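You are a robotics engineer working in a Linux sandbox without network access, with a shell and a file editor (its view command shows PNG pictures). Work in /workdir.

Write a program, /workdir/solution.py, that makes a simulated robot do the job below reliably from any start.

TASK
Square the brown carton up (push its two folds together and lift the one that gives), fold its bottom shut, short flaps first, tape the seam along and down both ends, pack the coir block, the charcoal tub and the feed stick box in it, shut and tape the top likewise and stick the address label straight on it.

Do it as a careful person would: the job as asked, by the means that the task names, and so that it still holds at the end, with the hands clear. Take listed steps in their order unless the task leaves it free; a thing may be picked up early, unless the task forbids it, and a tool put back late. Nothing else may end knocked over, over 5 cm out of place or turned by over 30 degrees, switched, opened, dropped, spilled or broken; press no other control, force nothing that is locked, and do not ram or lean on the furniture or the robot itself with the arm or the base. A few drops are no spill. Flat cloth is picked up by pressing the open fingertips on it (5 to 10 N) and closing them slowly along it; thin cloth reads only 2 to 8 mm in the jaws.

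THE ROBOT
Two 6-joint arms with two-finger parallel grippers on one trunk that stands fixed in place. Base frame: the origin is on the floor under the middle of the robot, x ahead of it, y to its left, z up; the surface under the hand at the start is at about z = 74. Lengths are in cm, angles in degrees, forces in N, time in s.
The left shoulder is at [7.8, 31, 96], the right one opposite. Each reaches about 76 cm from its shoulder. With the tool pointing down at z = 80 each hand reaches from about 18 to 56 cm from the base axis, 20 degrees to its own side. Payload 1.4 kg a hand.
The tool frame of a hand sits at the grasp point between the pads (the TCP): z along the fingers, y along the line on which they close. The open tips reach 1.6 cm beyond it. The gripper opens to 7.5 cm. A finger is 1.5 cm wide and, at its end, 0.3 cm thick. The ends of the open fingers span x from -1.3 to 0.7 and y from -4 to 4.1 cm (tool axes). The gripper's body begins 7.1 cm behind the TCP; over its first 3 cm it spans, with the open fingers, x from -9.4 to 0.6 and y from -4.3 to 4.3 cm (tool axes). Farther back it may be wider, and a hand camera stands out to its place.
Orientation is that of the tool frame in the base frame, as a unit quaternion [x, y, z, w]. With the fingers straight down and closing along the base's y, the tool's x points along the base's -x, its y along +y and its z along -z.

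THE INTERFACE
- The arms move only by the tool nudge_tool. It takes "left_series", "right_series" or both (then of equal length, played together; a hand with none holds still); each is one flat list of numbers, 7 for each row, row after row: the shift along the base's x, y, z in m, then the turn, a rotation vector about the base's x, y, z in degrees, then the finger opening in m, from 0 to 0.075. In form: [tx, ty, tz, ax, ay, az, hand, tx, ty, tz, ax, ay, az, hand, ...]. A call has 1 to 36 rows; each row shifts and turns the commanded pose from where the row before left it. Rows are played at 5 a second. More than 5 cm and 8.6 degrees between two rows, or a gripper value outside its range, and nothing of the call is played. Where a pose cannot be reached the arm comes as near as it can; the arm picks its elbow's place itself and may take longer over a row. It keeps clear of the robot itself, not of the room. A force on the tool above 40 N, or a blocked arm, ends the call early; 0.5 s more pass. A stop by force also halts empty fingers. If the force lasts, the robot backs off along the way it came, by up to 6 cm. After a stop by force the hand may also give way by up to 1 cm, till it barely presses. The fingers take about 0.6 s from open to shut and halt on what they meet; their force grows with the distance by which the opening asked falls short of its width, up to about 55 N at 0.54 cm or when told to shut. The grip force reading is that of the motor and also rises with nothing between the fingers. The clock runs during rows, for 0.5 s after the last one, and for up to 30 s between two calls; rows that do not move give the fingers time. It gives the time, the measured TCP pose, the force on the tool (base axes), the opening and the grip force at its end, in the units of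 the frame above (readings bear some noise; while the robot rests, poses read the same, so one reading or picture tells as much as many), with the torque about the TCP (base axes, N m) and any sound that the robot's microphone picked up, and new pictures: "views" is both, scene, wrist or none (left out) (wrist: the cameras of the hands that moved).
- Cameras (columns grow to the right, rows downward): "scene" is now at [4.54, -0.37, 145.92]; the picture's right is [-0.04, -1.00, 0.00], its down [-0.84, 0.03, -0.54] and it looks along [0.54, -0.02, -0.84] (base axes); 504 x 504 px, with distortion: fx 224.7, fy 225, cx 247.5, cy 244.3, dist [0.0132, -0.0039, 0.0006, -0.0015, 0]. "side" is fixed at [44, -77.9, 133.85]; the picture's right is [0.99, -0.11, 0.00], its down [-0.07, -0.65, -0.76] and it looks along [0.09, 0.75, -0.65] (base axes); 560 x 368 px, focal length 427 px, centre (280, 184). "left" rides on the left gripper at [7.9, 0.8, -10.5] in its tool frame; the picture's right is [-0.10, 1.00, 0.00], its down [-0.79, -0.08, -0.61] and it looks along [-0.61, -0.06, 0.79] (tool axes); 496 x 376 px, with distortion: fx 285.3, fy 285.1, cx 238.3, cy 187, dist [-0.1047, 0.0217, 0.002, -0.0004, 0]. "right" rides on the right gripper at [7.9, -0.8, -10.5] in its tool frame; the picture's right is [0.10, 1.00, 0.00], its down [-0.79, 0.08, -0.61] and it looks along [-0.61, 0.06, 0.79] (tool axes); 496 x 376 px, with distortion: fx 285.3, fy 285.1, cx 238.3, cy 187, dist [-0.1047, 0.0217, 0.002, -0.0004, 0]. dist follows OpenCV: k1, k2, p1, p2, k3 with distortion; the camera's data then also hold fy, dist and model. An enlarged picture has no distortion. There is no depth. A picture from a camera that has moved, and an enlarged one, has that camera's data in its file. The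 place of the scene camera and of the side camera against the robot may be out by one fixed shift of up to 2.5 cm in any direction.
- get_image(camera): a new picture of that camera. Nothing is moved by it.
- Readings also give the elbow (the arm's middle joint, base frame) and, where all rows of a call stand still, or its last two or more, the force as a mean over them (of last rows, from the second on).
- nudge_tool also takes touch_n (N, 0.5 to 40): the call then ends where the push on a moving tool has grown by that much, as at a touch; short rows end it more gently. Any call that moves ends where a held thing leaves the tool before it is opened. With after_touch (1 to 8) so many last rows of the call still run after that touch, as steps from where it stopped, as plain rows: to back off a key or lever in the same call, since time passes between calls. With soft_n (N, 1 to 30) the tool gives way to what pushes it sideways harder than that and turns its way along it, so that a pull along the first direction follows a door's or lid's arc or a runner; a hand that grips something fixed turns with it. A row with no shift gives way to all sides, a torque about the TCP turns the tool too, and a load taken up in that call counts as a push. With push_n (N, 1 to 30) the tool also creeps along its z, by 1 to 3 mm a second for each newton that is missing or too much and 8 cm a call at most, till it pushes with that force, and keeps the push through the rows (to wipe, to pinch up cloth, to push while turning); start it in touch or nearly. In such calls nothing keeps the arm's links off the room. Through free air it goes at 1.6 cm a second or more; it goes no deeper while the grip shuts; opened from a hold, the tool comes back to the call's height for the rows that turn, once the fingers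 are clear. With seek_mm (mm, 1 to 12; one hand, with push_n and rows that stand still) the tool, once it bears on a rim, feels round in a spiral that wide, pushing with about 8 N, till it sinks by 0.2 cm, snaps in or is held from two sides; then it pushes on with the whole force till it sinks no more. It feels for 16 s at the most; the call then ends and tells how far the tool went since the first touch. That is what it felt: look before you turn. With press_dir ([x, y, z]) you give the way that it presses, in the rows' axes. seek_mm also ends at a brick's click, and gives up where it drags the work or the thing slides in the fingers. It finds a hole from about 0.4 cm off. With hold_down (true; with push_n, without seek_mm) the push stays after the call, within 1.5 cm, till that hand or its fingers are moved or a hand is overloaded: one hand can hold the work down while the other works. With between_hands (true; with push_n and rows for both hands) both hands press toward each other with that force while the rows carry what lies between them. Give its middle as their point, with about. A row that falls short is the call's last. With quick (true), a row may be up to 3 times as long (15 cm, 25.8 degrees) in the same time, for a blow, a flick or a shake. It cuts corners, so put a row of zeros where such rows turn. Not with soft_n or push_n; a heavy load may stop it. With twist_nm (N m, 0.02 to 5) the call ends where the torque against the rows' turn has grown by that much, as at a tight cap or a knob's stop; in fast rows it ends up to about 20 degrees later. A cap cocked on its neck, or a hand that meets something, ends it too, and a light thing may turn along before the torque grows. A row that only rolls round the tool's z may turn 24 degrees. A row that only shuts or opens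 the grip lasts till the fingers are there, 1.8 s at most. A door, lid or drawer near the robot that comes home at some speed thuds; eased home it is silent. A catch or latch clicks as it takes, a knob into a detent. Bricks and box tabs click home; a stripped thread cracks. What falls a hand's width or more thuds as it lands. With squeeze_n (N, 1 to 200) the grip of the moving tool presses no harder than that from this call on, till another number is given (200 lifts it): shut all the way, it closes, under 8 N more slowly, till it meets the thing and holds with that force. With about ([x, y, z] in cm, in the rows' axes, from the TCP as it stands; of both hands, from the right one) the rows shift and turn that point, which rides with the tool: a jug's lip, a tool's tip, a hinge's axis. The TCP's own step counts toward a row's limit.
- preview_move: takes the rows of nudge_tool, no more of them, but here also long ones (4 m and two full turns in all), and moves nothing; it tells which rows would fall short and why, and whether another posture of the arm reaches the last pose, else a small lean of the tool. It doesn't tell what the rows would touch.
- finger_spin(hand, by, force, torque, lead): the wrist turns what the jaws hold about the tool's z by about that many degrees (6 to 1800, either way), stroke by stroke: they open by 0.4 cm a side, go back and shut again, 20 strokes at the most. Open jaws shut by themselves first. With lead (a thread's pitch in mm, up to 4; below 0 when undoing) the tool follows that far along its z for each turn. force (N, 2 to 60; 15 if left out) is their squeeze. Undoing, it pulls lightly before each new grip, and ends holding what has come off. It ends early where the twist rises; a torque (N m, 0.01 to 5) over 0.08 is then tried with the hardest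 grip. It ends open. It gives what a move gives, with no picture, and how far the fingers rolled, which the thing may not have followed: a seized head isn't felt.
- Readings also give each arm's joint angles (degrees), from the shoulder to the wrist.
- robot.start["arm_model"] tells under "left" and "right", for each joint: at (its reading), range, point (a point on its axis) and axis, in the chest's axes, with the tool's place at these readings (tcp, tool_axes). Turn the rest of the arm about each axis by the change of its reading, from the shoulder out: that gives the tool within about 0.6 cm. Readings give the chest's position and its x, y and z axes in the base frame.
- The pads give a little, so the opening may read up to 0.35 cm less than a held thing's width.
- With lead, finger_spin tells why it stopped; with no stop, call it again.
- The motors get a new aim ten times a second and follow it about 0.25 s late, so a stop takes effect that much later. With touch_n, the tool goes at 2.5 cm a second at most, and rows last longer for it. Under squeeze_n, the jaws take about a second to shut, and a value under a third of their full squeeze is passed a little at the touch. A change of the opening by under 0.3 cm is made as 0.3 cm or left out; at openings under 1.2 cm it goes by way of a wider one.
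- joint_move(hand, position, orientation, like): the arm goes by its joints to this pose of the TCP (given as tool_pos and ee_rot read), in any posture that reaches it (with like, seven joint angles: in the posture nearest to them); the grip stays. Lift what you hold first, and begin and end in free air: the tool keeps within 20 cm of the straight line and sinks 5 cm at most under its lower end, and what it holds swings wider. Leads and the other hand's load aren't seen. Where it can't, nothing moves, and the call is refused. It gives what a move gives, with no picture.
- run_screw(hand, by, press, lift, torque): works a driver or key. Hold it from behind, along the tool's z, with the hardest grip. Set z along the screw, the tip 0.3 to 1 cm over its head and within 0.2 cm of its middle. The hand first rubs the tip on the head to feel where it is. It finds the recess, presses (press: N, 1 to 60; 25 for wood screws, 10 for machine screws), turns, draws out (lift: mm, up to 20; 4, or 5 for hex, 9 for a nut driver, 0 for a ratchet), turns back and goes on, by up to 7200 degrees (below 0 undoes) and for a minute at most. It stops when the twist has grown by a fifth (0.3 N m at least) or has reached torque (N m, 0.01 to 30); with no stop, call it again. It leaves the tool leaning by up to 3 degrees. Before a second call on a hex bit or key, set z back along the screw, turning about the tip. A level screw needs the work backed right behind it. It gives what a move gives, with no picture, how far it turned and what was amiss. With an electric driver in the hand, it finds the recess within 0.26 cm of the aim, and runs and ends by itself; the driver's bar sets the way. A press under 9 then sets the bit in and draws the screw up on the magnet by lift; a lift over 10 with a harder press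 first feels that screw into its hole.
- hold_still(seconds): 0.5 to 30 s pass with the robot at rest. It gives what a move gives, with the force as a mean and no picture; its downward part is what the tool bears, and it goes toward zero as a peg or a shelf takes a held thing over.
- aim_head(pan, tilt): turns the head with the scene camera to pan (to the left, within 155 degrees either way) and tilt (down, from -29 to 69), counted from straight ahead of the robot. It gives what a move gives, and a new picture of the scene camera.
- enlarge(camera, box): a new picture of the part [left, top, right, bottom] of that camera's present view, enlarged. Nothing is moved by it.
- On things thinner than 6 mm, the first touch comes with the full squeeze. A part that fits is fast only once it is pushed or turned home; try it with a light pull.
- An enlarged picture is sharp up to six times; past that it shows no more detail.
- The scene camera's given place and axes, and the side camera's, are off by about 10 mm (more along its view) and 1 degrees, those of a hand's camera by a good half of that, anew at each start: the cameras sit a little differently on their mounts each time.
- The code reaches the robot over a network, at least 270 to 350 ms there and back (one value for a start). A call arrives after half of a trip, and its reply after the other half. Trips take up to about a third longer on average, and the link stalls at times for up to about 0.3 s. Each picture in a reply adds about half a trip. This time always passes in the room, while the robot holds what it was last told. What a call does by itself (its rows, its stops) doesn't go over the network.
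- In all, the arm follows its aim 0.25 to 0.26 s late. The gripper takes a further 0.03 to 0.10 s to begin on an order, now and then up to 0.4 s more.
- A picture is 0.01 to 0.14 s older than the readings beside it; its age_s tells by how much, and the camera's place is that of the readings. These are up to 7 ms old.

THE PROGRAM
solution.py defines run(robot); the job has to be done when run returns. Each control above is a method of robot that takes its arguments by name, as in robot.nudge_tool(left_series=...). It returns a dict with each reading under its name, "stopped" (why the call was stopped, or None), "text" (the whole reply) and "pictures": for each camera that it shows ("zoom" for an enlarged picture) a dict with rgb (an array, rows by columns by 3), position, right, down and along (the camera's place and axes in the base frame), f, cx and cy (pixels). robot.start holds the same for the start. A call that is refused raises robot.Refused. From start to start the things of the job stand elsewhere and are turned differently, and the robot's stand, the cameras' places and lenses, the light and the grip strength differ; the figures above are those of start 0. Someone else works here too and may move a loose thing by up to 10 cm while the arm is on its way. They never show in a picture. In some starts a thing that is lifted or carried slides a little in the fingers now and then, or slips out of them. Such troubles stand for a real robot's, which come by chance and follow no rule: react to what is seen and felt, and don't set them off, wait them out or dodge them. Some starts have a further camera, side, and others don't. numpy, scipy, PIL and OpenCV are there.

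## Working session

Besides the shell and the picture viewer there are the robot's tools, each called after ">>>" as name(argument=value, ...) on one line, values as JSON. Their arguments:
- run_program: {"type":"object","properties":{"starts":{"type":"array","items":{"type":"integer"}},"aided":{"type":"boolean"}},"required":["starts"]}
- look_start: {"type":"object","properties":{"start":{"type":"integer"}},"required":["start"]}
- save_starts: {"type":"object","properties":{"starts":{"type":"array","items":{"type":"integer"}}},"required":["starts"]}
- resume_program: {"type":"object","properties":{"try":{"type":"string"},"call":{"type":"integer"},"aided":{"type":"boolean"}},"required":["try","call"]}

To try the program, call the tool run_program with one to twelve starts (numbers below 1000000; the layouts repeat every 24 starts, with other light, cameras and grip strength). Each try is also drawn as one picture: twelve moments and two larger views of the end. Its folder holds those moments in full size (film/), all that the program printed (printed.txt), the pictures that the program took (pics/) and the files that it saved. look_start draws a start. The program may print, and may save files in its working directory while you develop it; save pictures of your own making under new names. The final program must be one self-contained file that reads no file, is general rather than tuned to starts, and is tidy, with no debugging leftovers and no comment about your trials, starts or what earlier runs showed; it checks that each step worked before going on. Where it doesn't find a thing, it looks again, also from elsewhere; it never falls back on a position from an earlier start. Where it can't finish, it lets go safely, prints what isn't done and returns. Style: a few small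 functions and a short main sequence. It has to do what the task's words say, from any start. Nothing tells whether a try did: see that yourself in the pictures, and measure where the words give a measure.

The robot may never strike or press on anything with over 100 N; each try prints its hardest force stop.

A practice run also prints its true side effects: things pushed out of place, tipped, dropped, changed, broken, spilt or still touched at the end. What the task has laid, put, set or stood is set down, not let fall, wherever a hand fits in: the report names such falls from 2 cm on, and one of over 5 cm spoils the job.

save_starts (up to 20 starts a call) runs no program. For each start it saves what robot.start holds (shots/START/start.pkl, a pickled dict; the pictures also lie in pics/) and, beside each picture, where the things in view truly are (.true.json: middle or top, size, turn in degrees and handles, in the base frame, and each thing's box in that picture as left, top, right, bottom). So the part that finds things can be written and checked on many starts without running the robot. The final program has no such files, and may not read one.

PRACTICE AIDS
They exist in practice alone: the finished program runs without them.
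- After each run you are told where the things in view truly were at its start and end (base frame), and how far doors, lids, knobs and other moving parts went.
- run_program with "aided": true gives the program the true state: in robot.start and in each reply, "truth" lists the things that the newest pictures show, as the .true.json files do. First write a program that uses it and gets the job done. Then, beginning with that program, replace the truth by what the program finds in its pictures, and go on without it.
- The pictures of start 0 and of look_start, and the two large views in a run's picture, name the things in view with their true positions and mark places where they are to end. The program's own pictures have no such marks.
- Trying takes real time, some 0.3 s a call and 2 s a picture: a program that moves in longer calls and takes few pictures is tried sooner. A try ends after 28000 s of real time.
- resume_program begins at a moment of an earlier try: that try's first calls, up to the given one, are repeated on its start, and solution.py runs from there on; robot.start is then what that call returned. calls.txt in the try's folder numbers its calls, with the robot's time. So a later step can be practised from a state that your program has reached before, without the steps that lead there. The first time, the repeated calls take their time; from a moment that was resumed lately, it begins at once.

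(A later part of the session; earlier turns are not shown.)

```bash
cd /workdir; sed -n '/^-- 5/,$p' runs/086_start46/log.txt | cut -c1-200 | grep -v "push a flap\|fold a flap\|overbend a\|clamp the" | head -70
```

```text
-- 5 fold the bottom's long flaps done, call 203, t 704, real 1089
    saw C[ 42.6 -24.4  33.2  90. ] roll 0 z 0.0 ang 88 bb=48 fb=49 lb=89 rb=91 q0.86  err [-0.  -0.   0.3 -0.1] ang +0 
    locate:1107  tape g P(38.3,-63.6,74.0;33) err [-0.  0.] -2
    confirm:1141  tape g P(38.3,-64.0,74.0;35) err [ 0.  -0.4] -0
    confirm:1141  tape g P(38.4,-64.0,74.0;35) err [ 0.1 -0.4] -0
   > hold the flaps (array([ 0. , -0.6, -0.8]), array([ 0. ,  0.8, -0.6])) room 2.0 0s
    bear 1 calls [-2.  4. 26.]
    saw C[ 42.6 -24.5  33.3  90. ] roll 0 z 0.0 ang 87 bb=90 fb=90 lb=89 rb=91 q0.93  err [ 0.  -0.   0.5 -0. ] ang -1 
   > hold the carton (array([ 0. , -0.7, -0.7]), array([-0.6,  0.5, -0.6])) 7 room 1.1 1s
    bear 2 calls [-3.  5. 22.]
    strip  . [-0.3] . r r . r . . r . . [+0.1] r [-0.3] r [-0.0] r [-0.1] rr [+0.3] rr . r . . . . r r | S .
    locate:1107  tape g P(38.3,-64.0,74.0;34) err [-0.   0.1] -0
    saw C[ 42.5 -24.6  33.2  90. ] roll 0 z 0.0 ang 87 bb=91 fb=89 lb=89 rb=91 q0.93  err [ 0.1  0.1  0.2 -0.2] ang -1 
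    tape seen (np.True_, np.True_)
-- 6 tape the bottom done, call 283, t 913, real 1552
    saw C[ 48.3 -22.3  29.4 180. ] roll 0 z -0.0 ang 87 bb=90 fb=90 lb=90 rb=90 q0.94  err [0.1 0.  0.4 0. ] ang -0 
    saw C[ 48.3 -21.7  29.  180. ] roll 0 z -0.0 ang 88 bb=90 fb=90 lb=90 rb=90 q0.92 SEARCHED err [ 0.2 -0.   0.4 -0. ] ang +0 
    saw C[ 48.3 -21.8  29.5 180. ] roll 0 z -0.0 ang 88 bb=90 fb=90 lb=90 rb=90 q0.93 SEARCHED err [ 0.1  0.   0.8 -0.1] ang +0 
    saw C[ 48.3 -21.8  29.3 180. ] roll 0 z -0.0 ang 88 bb=90 fb=90 lb=90 rb=90 q0.93 SEARCHED err [0.2 0.1 0.7 0.1] ang +0 
    saw C[ 48.4 -21.9  29.6 180. ] roll 0 z -0.0 ang 87 bb=90 fb=90 lb=90 rb=90 q0.94 SEARCHED err [ 0.2  0.   0.7 -0.2] ang -0 
Trouble: the carton does not stand the right way up.
    saw C[ 48.4 -21.9  29.4 180. ] roll 0 z -0.0 ang 87 bb=90 fb=90 lb=90 rb=90 q0.92  err [ 0.2  0.   0.4 -0.1] ang +0 
    saw C[ 48.9 -21.8  27.6 180. ] roll 0 z -0.0 ang 88 bb=90 fb=90 lb=90 rb=90 q0.93 SEARCHED err [0.2 0.  0.8 0. ] ang +0 
    saw C[ 45.6 -22.4  20.1 270. ] roll 0 z -0.0 ang 88 bb=90 fb=90 lb=90 rb=90 lt=22 rt=2 q0.94  err [ 0.1 -0.1  0.2  0.1] ang +0 
-- 7 turn the carton upright done, call 398, t 1329, real 2175
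    locate:1107  coir b P(35.5,-0.8,74.0;82) err [ 0.3 -0.4] 2
   > take the coir block P(35.5,-0.8,74.0;-98) room 1.2 0s
    confirm:1141  coir b P(35.1,-0.8,74.0;81) err [-0.1 -0.5] -0
    confirm:1141  coir b P(35.0,-0.4,74.0;82) err [-0.2 -0.1] 1
   > pack the coir block 0 room 2.3 0s
    saw C[ 46.  -20.8  21.6 270. ] roll 0 z -0.0 ang 88 bb=90 fb=90 lb=90 rb=90 lt=21 q0.97  err [ 0.  -0.1  0.7  0.1] ang +0 
-- 8 pack the coir block done, call 420, t 1402, real 2282
    locate:1107  feed s P(46.3,-1.9,74.0;114) err [ 0.  -0.4] -2
   > bring the feed stick box near left P(46.3,-1.9,74.0;114) P(0.0,0.0,2.7;0) -0.38 P(37.8,-2.0,74.0;160) room 2.1 0s
    confirm:1141  feed s P(46.2,-1.5,74.0;116) err [-0.1 -0. ] 0
    confirm:1141  feed s P(46.3,-1.6,74.0;116) err [-0.  -0.1] 0
    locate:1107  feed s P(37.7,-2.3,74.0;159) err [ 0.2 -0.3] 0
   > take the feed stick box P(37.7,-2.3,74.0;-21) room 2.3 0s
    confirm:1141  feed s P(37.6,-2.0,74.0;159) err [ 0.1 -0. ] 0
    confirm:1141  feed s P(37.5,-2.0,74.0;159) err [0. 0.] 0
   > pack the feed stick box 0 room 1.0 0s
  !! #443 pack:2251 feel. ["stopped in row 12 (right hand): the force on the tool changed by as much as was asked; the commanded pose now lies on the row's line, as far along as the tool got"]
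  !! #444 pack:2251 feel. ["stopped in row 2 (right hand): the force on the tool changed by as much as was asked; the commanded pose now lies on the row's line, as far along as the tool got"]
  !! #445 pack:2251 feel. ["stopped in row 2 (right hand): the force on the tool changed by as much as was asked; the commanded pose now lies on the row's line, as far along as the tool got"]
Trouble: the feed stick box did not go down into the carton.
  !! #452 set_down:2140 _mv2. ['stopped in row 9 (right hand): the force on the tool passed its limit at 44 N (the readings are from after the stop); the commanded pose is now the measured one']
Trouble: a move was stopped in row 9 (right hand): the force on the tool passed its limit at 44 N (the readings are from after the stop).
    locate:1107  feed s P(37.8,-2.1,74.0;161) err [ 0.  -0.2] 1
    saw C[ 46.1 -24.7  15.8 270. ] roll 0 z -0.0 ang 88 bb=90 fb=90 lb=90 rb=90 lt=21 q0.97  err [ 0.1 -0.   0.8  0.1] ang +1 
    locate:1107  feed s P(38.0,-2.1,74.0;161) err [ 0.2 -0.2] 1
   > take the feed stick box P(38.0,-2.1,74.0;-19) room 2.3 0s
    confirm:1141  feed s P(38.0,-2.0,74.0;159) err [ 0.2 -0.1] -1
    confirm:1141  feed s P(37.8,-1.9,74.0;160) err [-0. -0.] 0
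   > pack the feed stick box 0 room 1.0 0s
  !! #475 pack:2251 feel. ["stopped in row 10 (right hand): the force on the tool changed by as much as was asked; the commanded pose now lies on the row's line, as far along as the tool got"]
  !! #476 pack:2251 feel. ["stopped in row 3 (right hand): the force on the tool changed by as much as was asked; the commanded pose now lies on the row's line, as far along as the tool got"]
  !! #477 pack:2251 feel. ["stopped in row 5 (right hand): the force on the tool changed by as much as was asked; the commanded pose now lies on the row's line, as far along as the tool got"]
  !! #478 pack:2251 feel. ["stopped in row 11 (right hand): the force on the tool changed by as much as was asked; the commanded pose now lies on the row's line, as far along as the tool got"]
  !! #479 pack:2251 feel. ["stopped in row 2 (right hand): the force on the tool changed by as much as was asked; the commanded pose now lies on the row's line, as far along as the tool got"]
Trouble: the feed stick box did not go down into the carton.
    locate:1107  feed s P(38.4,-2.1,74.0;162) err [ 0.3 -0.2] 1
    saw C[ 45.3 -24.3  11.4 270. ] roll 0 z -0.0 ang 88 bb=90 fb=90 lb=90 rb=90 lt=18 q0.97  err [ 0.   0.  -0.   0.1] ang +0 
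    locate:1107  feed s P(38.3,-2.2,74.0;161) err [ 0.2 -0.3] 0
   > take the feed stick box P(38.3,-2.2,74.0;-19) room 2.2 0s
    confirm:1141  feed s P(38.2,-1.9,74.0;160) err [ 0.1 -0. ] -1
    confirm:1141  feed s P(38.0,-1.8,74.0;160) err [-0.1  0.1] -1
   > pack the feed stick box 0 room 1.0 0s
  !! #503 pack:2251 feel. ["stopped in row 13 (right hand): the force on the tool changed by as much as was asked; the commanded pose now lies on the row's line, as far along as the tool got"]
  !! #504 pack:2251 feel. ["stopped in row 2 (right hand): the force on the tool changed by as much as was asked; the commanded pose now lies on the row's line, as far along as the tool got"]
  !! #505 pack:2251 feel. ["stopped in row 2 (right hand): the force on the tool changed by as much as was asked; the commanded pose now lies on the row's line, as far along as the tool got"]
```

```bash
cd /workdir && ls && wc -l src/*.py && cat m && cat src/g_look.py
```

```text
b.py
m
old
pics
runs
shots
solution.py
src
start0
tmp
   210 src/a_geo.py
   118 src/b_view.py
   120 src/b_wshape.py
   139 src/c_rig.py
   122 src/d_cal.py
   118 src/dev1.py
   174 src/e_plan.py
    67 src/f_carton.py
    40 src/g_a_things.py
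    76 src/g_job.py
   156 src/g_look.py
   138 src/g_see.py
   176 src/h_square.py
    37 src/harness.py
   148 src/i_turn.py
   132 src/j_flaps.py
   275 src/k_tape.py
   169 src/l_pack.py
    95 src/m_label.py
    82 src/y_main.py
  2592 total
#!/usr/bin/env python3
"""m FIRST-LAST [RUN] [+once] : builds solution.py = src/[a-y]_*.py + dev1 + tmp/e.py + harness; with RUN resumes from its ck_(FIRST-1)"""
import sys,glob,os,pickle,pickletools
os.chdir('/workdir'); fl=[x for x in sys.argv[1:] if x[0]=='+']; a=[x for x in sys.argv[1:] if x[0]!='+']
src=''.join(open(f).read() for f in sorted(glob.glob('src/[a-y]_*.py'))+['src/dev1.py','tmp/e.py'])
res=None; first,last=map(int,a[0].split('-'))
if len(a)>1:
    runs=[r for r in sorted(glob.glob('/workdir/runs/'+(a[1] if '_' in a[1] else a[1]+'*'))) if os.path.exists(r+'/ck_%d.pkl'%(first-1))]
    res=runs[-1]+'/ck_%d.pkl'%(first-1)
    n=next(arg for op,arg,_ in pickletools.genops(open(res,'rb')) if op.name.startswith('BININT'))
    print('resume',os.path.basename(runs[-1]),'call',n)
open('solution.py','w').write(src+'\n_FIRST,_LAST=%d,%d\n_RESUME=%r\n_ONCE=%r\n'%(first,last,res,'+once' in fl)+open('src/harness.py').read())
compile(open('solution.py').read(),'solution.py','exec')


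# ---------------------------------------------------------------- looking round

def around_point(point, radius):
    return point + CUBE * (radius, radius, 3)


def views_of(job, middle, radius):
    """Pictures of a part of the table: from the head, again with the arms parked, then from the hands."""
    yield job.rig.zoom(around_point(middle, radius))
    job.park()
    yield job.rig.zoom(around_point(middle, radius + 10))
    for hand in SIDE:
        for pose in looking_poses(job.space, hand, middle, 2):
            job.space.travel(hand, pose, rest=1)
            yield job.rig.look(hand)
        job.park(hand)


def spot(job, view, kind, middle, radius, least=0.35):
    """The pose of a thing that a picture shows on the table within the radius, or None."""
    allowed = lambda at: norm((at - middle)[:2]) < radius and job.edge - 2 < at[0] < job.edge + 46
    return Sight(view, job.hidden(view, middle, kind is not FLAT)).find(kind.shape, kind.yaws, allowed, kind.z, least)


def search(job, kind, middle, radius, what):
    for view in views_of(job, middle, radius):
        pose = spot(job, view, kind, middle, radius)
        if pose:
            return pose
    raise Failed("the %s is not to be seen" % what)


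def locate(job, name, middle=None, radius=14):
    """Looks for a thing round where it was; else farther off, and then more closely where it is found."""
    kind, middle = KINDS[name], job.places[name].pos if middle is None else middle
    pose = radius <= 20 and spot(job, job.rig.zoom(around_point(middle, radius)), kind, middle, radius)
    if not pose:
        pose = search(job, kind, search(job, kind, middle, 30, name).pos, 18 if name == GUN else 12, name)
    job.put(name, pose)


def rim_strength(view, seen, rim, blur):
    """A function that tells how well the rim of a thing in some pose lies on the picture's edges, from 0 to 1."""
    tint = cv2.split(cv2.GaussianBlur(tints(view.rgb), (0, 0), blur))

    def strength(pose):
        at, normal = rim.in_view(view, pose)
        shown = view.shows(at, 2 * blur) & (sample(seen, at, 0) > 0)
        across = at[shown, None] + blur * normal[shown, None] * vec(-1.5, 0, 1.5)[:, None]
        steps = np.linalg.norm([np.diff(sample(channel, across)) for channel in tint], axis=0).sum(1) ** 2
        return (steps / (steps + 0.02)).sum() / (0.7 * len(steps) + 0.3 * len(at))
    return strength


def look_again(job, view, kind, before):
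    """The pose in which a new picture shows a thing, or None if it has been moved."""
    seen = np.uint8(~job.hidden(view, before.pos, kind is not FLAT))
    per_cm, pose = view.focal[0] / norm(view.camera.pos - before.pos), before
    turn = 40 * (len(kind.yaws) > 1) / np.ptp(kind.rim.points, axis=0).max()
    for step, reach in ((0.4, 14), (0.2, 3), (0.08, 2)):
        strength = rim_strength(view, seen, kind.rim, max(1, 0.4 * step * per_cm))
        moves = step * np.array(list(product(range(-reach, reach + 1), range(-reach, reach + 1), {-2 * turn, 0, 2 * turn})))
        pose = max((pose @ level(*move, 0) for move in moves), key=lambda pose: strength(pose) - norm(pose.pos - before.pos) / 80)
    return pose if strength(pose) > 0.3 and pose.gap(before)[0] < 2.3 else None


def confirm(job, view, name):
    """Checks in a new picture that a thing still lies there, and gives the small shift that it shows."""
    before = job.places[name]
    pose = look_again(job, view, KINDS[name], before)
    if pose is None:
        raise Failed("the %s was not under the hand" % name)
    job.put(name, pose)
    return pose @ before.inverse()


def pick_up(job, hand, name, pose, grip, balls, thickness, opening, squeeze):
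    """Comes down on a thing, making sure on the way that it is still there, and lifts it."""
    rig = job.rig
    job.space.travel(hand, pose @ grip + Z * 7, width=opening, rest=1)
    pose = confirm(job, rig.look(hand), name) @ pose
    if not rig.feel(hand, [pose @ grip + Z * 4.5, pose @ grip], 1.2, 14):
        raise Failed("the hand met something on its way to the " + name)
    confirm(job, rig.look(hand), name)
    if abs(rig.set_grip(hand, SHUT, squeeze_n=squeeze) - thickness) > 0.6:
        raise Failed("the hand missed the " + name)
    job.hold(hand, name, grip, balls)
    rig.move({hand: rig.aim(hand) + Z * 5}, speed=1.5, rest=1)
    if abs(rig.width(hand) - thickness) > 0.6:
        raise Failed("the %s slipped" % name)


def table_edge(sight, flat):
    """Where the table begins, as far as the robot's stand lets it be seen."""
    xs = np.arange(19.5, flat.pos[0], 0.25)
    pixels = sight.view.pixels([[(x, y, TABLE) for y in range(-55, 10)] for x in xs])
    table = (sample(sight.evidence["plain"], pixels) > 0).mean(1) > 0.2
    return xs[np.argmax(np.convolve(table, np.ones(8), "valid"))]


def poster_box(sight, edge):
    """The poster as a wall, from the step in brightness at its foot."""
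    bright, line = tints(sight.view.rgb)[..., 2], np.outer(np.linspace(-19, 19, 40), Y)

    def step(pose):
        before, behind = (sight.view.pixels(pose @ (line + X * depth)) for depth in (-0.7, 0.9))
        plain = np.minimum(*(sample(sight.evidence["plain"], pixels) for pixels in (before, behind))) > 0
        return ((sample(bright, behind) - sample(bright, before)).clip(-0.15, 0.15) * plain).mean()
    foot = max((level(*place) for place in product(np.arange(edge + 36, edge + 58, 0.7), (-25, -15, -5), range(-30, 31, 2))),
               key=step)
    return foot @ Pose(axes=rot(Y, 15)) @ Pose((10, 0, 12)), vec(10, 30, 18)


def look_round(job):
    """Finds the flat carton, the table's edge, the poster and all the things."""
    flat = search(job, FLAT, vec(42, -22, TABLE), 28, "carton")
    job.seen = Carton(flat)
    job.expect(job.seen)
    view = job.rig.zoom(around_point(vec(52, -18, TABLE), 42))
    sight = Sight(view, job.hidden(view, flat.pos, False))
    job.edge = table_edge(sight, flat)
    job.space.things["poster"] = [poster_box(sight, job.edge)]
    for name in KINDS:
        middle = vec(job.edge + 20, flat.pos[1] + (-35 if name == GUN else 24), TABLE)
        pose = spot(job, view, KINDS[name], middle, 30)
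        locate(job, name, *((pose.pos, 14) if pose else (middle, 30)))


def calibrate(job):
    """Both hands and the head look at the flat carton, which tells how far their readings are off."""
    rig, space = job.rig, job.space
    survey = Survey(rig, job.carton.pose)
    look_from_head = lambda: rig.zoom(survey.carton @ (FLAT_MIDDLE + CUBE * (16, 23, 1)))
    survey.add(look_from_head(), 45)
    for hand in ("right", "left"):
        views = []
        for pose in looking_poses(space, hand, survey.carton @ FLAT_MIDDLE, 7):
            space.travel(hand, pose, rest=2)
            views.append(rig.look(hand))
            find_mount(rig.arms[hand], views)
            survey.add(rig.locate(views[-1]), 66 if len(views) < 3 else 36)
        job.park(hand)
    flat, count = fit_flat(look_from_head(), survey.carton)
    if count < 70 or flat.gap(survey.carton)[0] > 0.3 or len(survey.matches) < 10:
        raise Failed("the carton did not lie still, or was hard to see")


def get_to_know(job):
    job.rig.move(PARK, speed=4)
    job.rig.face_table()
    look_round(job)
    calibrate(job)
    look_round(job)
    job.homes = dict(job.places)
```

```bash
cd /workdir && cat src/k_tape.py
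```

```text
# ---------------------------------------------------------------- the tape gun

GUN_WEIGHT, GUN_MIDDLE = 4.5, vec(2.5, 0, 2.7)
GUN_BALLS = np.array([(*(ROLL + 2.9 * heading(a)), 2.9) for a in range(0, 360, 45)]
                     + [(x, -1.7, 3, 1.6) for x in (-14, -11.5, -9, -6.5, -4)]
                     + [(14.2, -5.1, z, 1.25) for z in (1.2, 3, 4.6)] + [(12.5, -3, z, 0.8) for z in (0.8, 3, 5)])


def gun_grip(tilt, along, side, lean=0):
    """The tool pose on the gun's handle; side is 1 with the hand's camera towards the roll, else -1."""
    return Pose((along, -1.7, 2.6), rot(X, lean) @ tool_axes(vec(sin(tilt), 0, -cos(tilt)), X * side))


TAPING_GRIP = gun_grip(10, -4.8, 1)


def grip_rooms(job, gun, grip):
    """The margins of the open right hand beside the gun's roll, on the lying gun and above it."""
    boxes = job.space.boxes([GUN])
    yield Boxes(KINDS[GUN].boxes[:4]).gaps(carried(grip, hand_balls(5))).min() - 1
    yield job.space.room("right", gun @ grip, boxes, 5) + 1
    yield job.space.room("right", gun @ grip + Z * 8, boxes, 5)


def take_gun(job, grip):
    pick_up(job, "right", GUN, job.places[GUN], grip, GUN_BALLS, 2.2, 5, 200)


def leave_gun(job, place):
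    rig, pose = job.rig, place @ job.held["right"][1]
    job.space.travel("right", pose + Z * 4, speed=3)
    rig.feel("right", [pose + Z * 0.2], 0.7, 14)
    rig.set_grip("right", 5)
    job.release("right")
    job.put(GUN, place)
    rig.move({"right": pose + Z * 8}, speed=2)
    job.park("right")
    locate(job, GUN, radius=20)


def move_gun(job, places):
    """Carries the gun to the first of these places that can be reached."""
    locate(job, GUN)
    grips = [grip for grip in product(range(-10, 51, 10), (-5, -6.5, -8), (-1, 1), (0, -14, 14, -24, 24))
             if min(grip_rooms(job, job.places[GUN], gun_grip(*grip))) > 0.2]
    rooms = lambda o: chain(grip_rooms(job, places[o[0]], gun_grip(*o[1:4])), grip_rooms(job, job.places[GUN], gun_grip(*o[1:])))
    place, *grip = job.space.best([(place, *grip) for place in range(len(places)) for grip in grips], rooms, "move the tape gun",
                                  lambda o: o[0] / len(places) + abs(o[1] - 10) / 200 - (o[2] + 5) / 6 + abs(o[4]) / 15, enough=1.5)
    take_gun(job, gun_grip(*grip))
    job.hold("right", GUN, gun_grip(*grip[:3]), GUN_BALLS)
    leave_gun(job, places[place])


def lay_gun_ready(job):
    """Lays the gun aside, turned so that the hand can take it the way round that taping needs."""
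    if GUN in job.turned and min(grip_rooms(job, job.places[GUN], TAPING_GRIP)) > 0.5:
        return
    roll, things = job.homes[GUN] @ ROLL, job.space.boxes([GUN, "table"])
    gap = lambda place: things.gaps(carried(place, GUN_BALLS)).min()
    places = [placed(vec(x, y, roll[2]), rot(Z, yaw), ROLL) for x, y, yaw in product(
        np.arange(job.edge + 8, roll[0] + 1, 2), range(-62, -47, 2), (35, 42, 50, 60))]
    places = [place for place in places if gap(place) > 1.5 and min(grip_rooms(job, place, TAPING_GRIP)) > 1.2]
    move_gun(job, sorted(places, key=lambda place: norm(place @ ROLL - (41, -59, 77)) - min(gap(place), 8))[:40])
    job.turned.add(GUN)


def put_gun_back(job):
    for attempt in range(4):
        off, turn = job.places[GUN].gap(job.homes[GUN])
        if off < 3 and turn < 20:
            return
        try:
            move_gun(job, [job.homes[GUN] @ Pose(shift, rot(Z, yaw)) for yaw in (0, 12, -12) for shift in (0 * X, -1.5 * X, Y - X)])
        except NoWay:
            lay_gun_ready(job)
    raise Failed("the tape gun is not back in its place")


# ---------------------------------------------------------------- taping

def seam_frame(carton, end):
    """The middle of the shut end's outer face, with y along the seam to the left and z up."""
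    middle = carton.middle() + carton.pose.axes[:, 0] * end * (HEIGHT / 2 + CARD)
    return level(*middle[:2], carton.stance()[2], middle[2])


def gun_pose(seam, along, height, lean):
    """The tool pose that puts the roller there, the handle leaning ahead of it."""
    down, ahead = seam.axes @ vec(0, -sin(lean), -cos(lean)), seam.axes @ vec(0, cos(lean), -sin(lean))
    return placed(seam @ vec(0, along, height), np.column_stack([down, -ahead, cross(ahead, down)]), ROLLER) @ TAPING_GRIP


class Strip:
    """A strip of tape being laid; `aim` is the seam as the hand has to follow it to keep the roller on it."""

    def __init__(self, job, seam):
        self.job, self.rig, self.seam, self.aim = job, job.rig, seam, seam

    def poses(self, points):
        """What to aim at for each point (along, height, lean, push along, push up) of the roller's way."""
        held, press = TAPING_GRIP.inverse(), self.job.press
        return [press("right", press("right", gun_pose(self.aim, *point[:3]), Z * GUN_WEIGHT, held @ GUN_MIDDLE),
                      self.aim.axes @ vec(0, *point[3:]), held @ ROLLER) for point in points]

    def roll(self, *points, speed=0.8):
        """Leads the roller through these points and gives what was heard."""
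        self.rig.move({"right": self.poses(points)}, speed=speed, rest=2)
        return self.rig.state["text"]

    def roller(self):
        return self.aim.inverse() @ (self.rig.pose("right") @ (TAPING_GRIP.inverse() @ ROLLER))

    def centre(self):
        """Steers by what the head sees: the seam's dark line, and the edge between the roller's black end and its tape."""
        middle, across = vec(0, self.roller()[1], max(self.roller()[2], 1.2)), np.arange(-7, 4, 0.05)
        view = self.rig.zoom(around_point(self.seam @ middle, 7))
        tint = tints(cv2.GaussianBlur(view.rgb, (0, 0), 1)) - view.grey
        cuts = lambda points: [sample(tint[..., k], view.pixels(self.seam @ (np.array(points)[:, None] + across[:, None] * X)))
                               for k in (0, 2)]
        facing = unit((self.seam.inverse() @ view.camera.pos - middle) * (0, 1, 1))
        red, bright = np.mean(cuts([middle + 1.2 * rot(X, turn) @ facing for turn in range(-30, 31, 15)]), axis=1)
        edge = max(range(36, 162), key=lambda k: (red + bright)[k + 4] - (red + bright)[k - 4])
        if red[edge + 7] - red[edge - 7] > 0.2 and min(bright[edge - 34], bright[edge + 7]) - bright[edge - 7] > 0.4:
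            self.aim -= self.seam.axes[:, 0] * np.clip(across[edge] + 2.6, -2, 2)
        red, bright = cuts([Y * along for along in np.clip(middle[1] + np.arange(1.5, 6.1, 0.5), -10.5, 10.5)])
        beside = lambda values: np.minimum(np.roll(values, 8, 1), np.roll(values, -8, 1))
        dip = np.median((beside(bright) - bright) * (beside(red) > 0.1), axis=0) * (abs(across) < 3)
        if dip.max() > 0.7:
            self.aim, self.seam = (frame + frame.axes[:, 0] * across[dip.argmax()] for frame in (self.aim, self.seam))

    def up_first_wall(self):
        """Rolls up the first wall till the roller is felt to slip over the edge."""
        self.roll((-15, 2.5, -25, 0, 0), speed=2)
        self.centre()
        self.roll((-15, -4.8, -25, 0, 0), speed=2)
        start = self.roll((-14, -4.8, -25, 0, 0), (-12.5, -4.8, -25, 5, 0), speed=0.5)
        if " rip" not in start + self.roll((self.roller()[1], -3.2, -25, 4.2, 0)):
            raise Failed("the tape did not stick on the first wall")
        wall, sounds = self.roller()[1], ""
        for height in np.arange(-2.5, 4, 0.7):
            sounds += self.roll((wall, height, -25, 4.2, 0))
            if self.roller()[1] > wall + 1:
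                self.aim += self.seam.axes @ vec(0.5, 0, height - 0.5)
                return sounds + self.roll((wall + 1, 1.2, -25, 1, -7))
        raise Failed("the tape gun did not get over the first edge")

    def along_top(self, *points):
        sounds = ""
        for along, lean, push in points:
            self.centre()
            sounds += self.roll((along, 1.2, lean, 1, -push))
        return sounds

    def over_last_edge(self):
        """Rolls on till the roller is felt to spring off the edge, and a little way down the last wall."""
        self.centre()
        top = min(1.2, self.roller()[2] + 0.2)
        lead = lambda along: self.roller() @ vec(0, 1, -1) - along
        sounds, before = self.roll((8.5, top, 45, 1, -6)), lead(8.5)
        for along in np.arange(9.2, 12.8, 0.7):
            sounds += self.roll((along, top, 45, 1, -6))
            if lead(along) > before + 1.3:
                break
        self.wall = along + 0.8
        return sounds + self.roll((self.wall, -1.7, 53, -1, 0))

    def down_last_wall(self):
        """Rolls half way down the wall and tells whether the tape was heard to unroll there."""
        sounds = self.roll((self.wall, -2, 53, -4.5, 0), (self.wall, -3.7, 53, -4.5, 0))
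        whole = "snap" not in sounds
        return (sounds + self.roll((self.wall, -5.3, 53, -4.5, 0))).count(" rip") > 1 and whole

    def cut(self):
        """Tilts the gun till its blade meets the wall, and draws it off."""
        for lean in (35, 25, 15):
            if "snap" in self.roll((self.wall, -5.3, lean, -4.5, 0)):
                break
        self.roll((self.wall + 2.5, -5.3, lean, 0, 0))


def bear_down(job, pose, asked, force):
    """The left fingertips press down at about this pose, and harder until they feel the force."""
    for attempt in range(6):
        job.rig.move({"left": job.press("left", pose, -Z * asked)}, speed=0.6, rest=3)
        missing = force - job.rig.force("left")[2]
        if missing < 3:
            return
        if attempt and missing > force - 6:
            break
        asked += min(0.9 * missing, 12)
    raise Failed("the left hand found no hold on the carton")


def hold_flaps(job, seam, end):
    """The open left hand presses both long flaps shut ahead of the gun."""
    space, shut = job.space, job.around(job.carton.changed(flaps={(wall, end): 90 for wall in LONG}))
    gun = space.balls("right", gun_pose(seam, 0, 1.2, 0))

    turns = tips_first(rot(X, -lean) @ tool_axes(-Z, Y * side) for lean in range(10, 70, 5) for side in (1, -1))
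    pose = lambda axes, height: touching(seam @ vec(0, 8.5, height), seam.axes @ axes, Z, OPEN)

    def rooms(axes):
        yield space.room("left", pose(axes, 0), shut, OPEN, gun, (pose(axes, 0) @ TIP, 6))
        yield space.room("left", pose(axes, 6.5), space.boxes(), OPEN)
    choice = space.best(turns, rooms, "hold the flaps", lambda axes: 2.3 * abs(axes[1, 2] + sin(35)))
    space.travel("left", pose(choice, 6.5), width=OPEN)
    met = 4.5 if min(job.carton.flaps[wall, end] for wall in LONG) < 55 else 0.3
    job.rig.move({"left": [job.press("left", pose(choice, height), -Z * 22 * max(0, 1 - height / met))
                           for height in (5, 4, 3, 2, 1, 0.3)]}, speed=0.6)
    bear_down(job, pose(choice, 0), 22, 20)
    job.expect(job.carton.changed(flaps={(wall, end): 90 for wall in LONG}))
    return pose(choice, 0)


def hold_carton(job, strip):
    """The left fingertips press on the far flap, clear of the gun's way over the last edge."""
    space, boxes, seam = job.space, job.space.boxes(), strip.seam
    way = [(0, 1.2, 0, 1, -10), (4, 1.2, 20, 1, -10), (8.5, 1.2, 45, 1, -6), (12.5, 1.2, 46, 1, -6),
           (13.3, -1.5, 54, -1, 0), (13.3, -5.5, 54, -4.5, 0)]
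    gun = np.vstack([space.balls("right", gun_pose(seam, *point[:3])) for point in way])
    turns = [axes for axes in tips_first(tool_turns(72, 12)) if axes[:, 2] @ seam.axes[:, 0] < 0.1]
    pose = lambda o: touching(seam @ vec(5.6, o[1], 0), o[0], Z)

    def rooms(o):
        yield space.room("left", pose(o), boxes, SHUT, gun, (pose(o) @ TIP, 6))
        yield 0 if job.rig.in_the_way(job.press("left", pose(o), -Z * 28), strip.poses(way)) else 9
    choice = space.best(product(turns, (2, 7)), rooms, "hold the carton", lambda o: 2 + 2 * o[0][2, 2], enough=1.5)
    space.travel("left", pose(choice) + Z * 2.5, width=SHUT)
    bear_down(job, pose(choice), 16, 23)
    return pose(choice)


def lift_off(job, pose):
    job.rig.move({"left": [pose, pose + Z * 3]}, speed=1)


def tape_shows(job, seam):
    """Whether the tape's red shows all along the seam, and whether it does down the left wall."""
    top = np.array([(0, along, 0) for along in np.arange(-10, 10.1, 1.25)])
    tail = np.array([(0, LENGTH / 2 + CARD, -depth) for depth in np.arange(1.5, 4.1, 0.5)])
    view = job.rig.zoom(around_point(seam.pos, 15))
    red = lambda points: sample(tints(cv2.GaussianBlur(view.rgb, (0, 0), 1.5))[..., 0], view.pixels(seam @ points))
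    redder = lambda line: np.minimum(red(line - X), red(line + X)) - (red(line - 5 * X) + red(line + 5 * X)) / 2
    return redder(top).min() > 0.04, redder(tail).mean() > 0.022


def tape_seam(job, end):
    shift_to(job, taping_place(job.place), 2.2, 3.5)
    locate(job, GUN)
    lay_gun_ready(job)
    take_gun(job, TAPING_GRIP)
    seam = seam_frame(job.carton, end)
    job.space.travel("right", gun_pose(seam, -16, -5, -22))
    confirm_carton(job)
    held = hold_flaps(job, seam, end)
    see_carton(job, shut=end)
    strip = Strip(job, seam_frame(job.carton, end))
    sounds = strip.up_first_wall() + strip.along_top((-8, -12, 10), (-4, 0, 10), (0, 0, 10))
    lift_off(job, held)
    held = hold_carton(job, strip)
    sounds += strip.along_top((4, 20, 10)) + strip.over_last_edge()
    tail_heard = strip.down_last_wall()
    strip.cut()
    lift_off(job, held)
    job.park("left")
    leave_gun(job, job.places[GUN])
    see_carton(job)
    top_seen, tail_seen = tape_shows(job, seam_frame(job.carton, end))
    if "snap" in sounds or not top_seen or not (tail_seen or tail_heard):
        raise Failed("the tape has a gap")
    job.taped.add(end)
    job.seen = job.carton.changed(flaps={(wall, end): 90 for wall in LONG + SHORT})
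    job.expect(job.seen)
```

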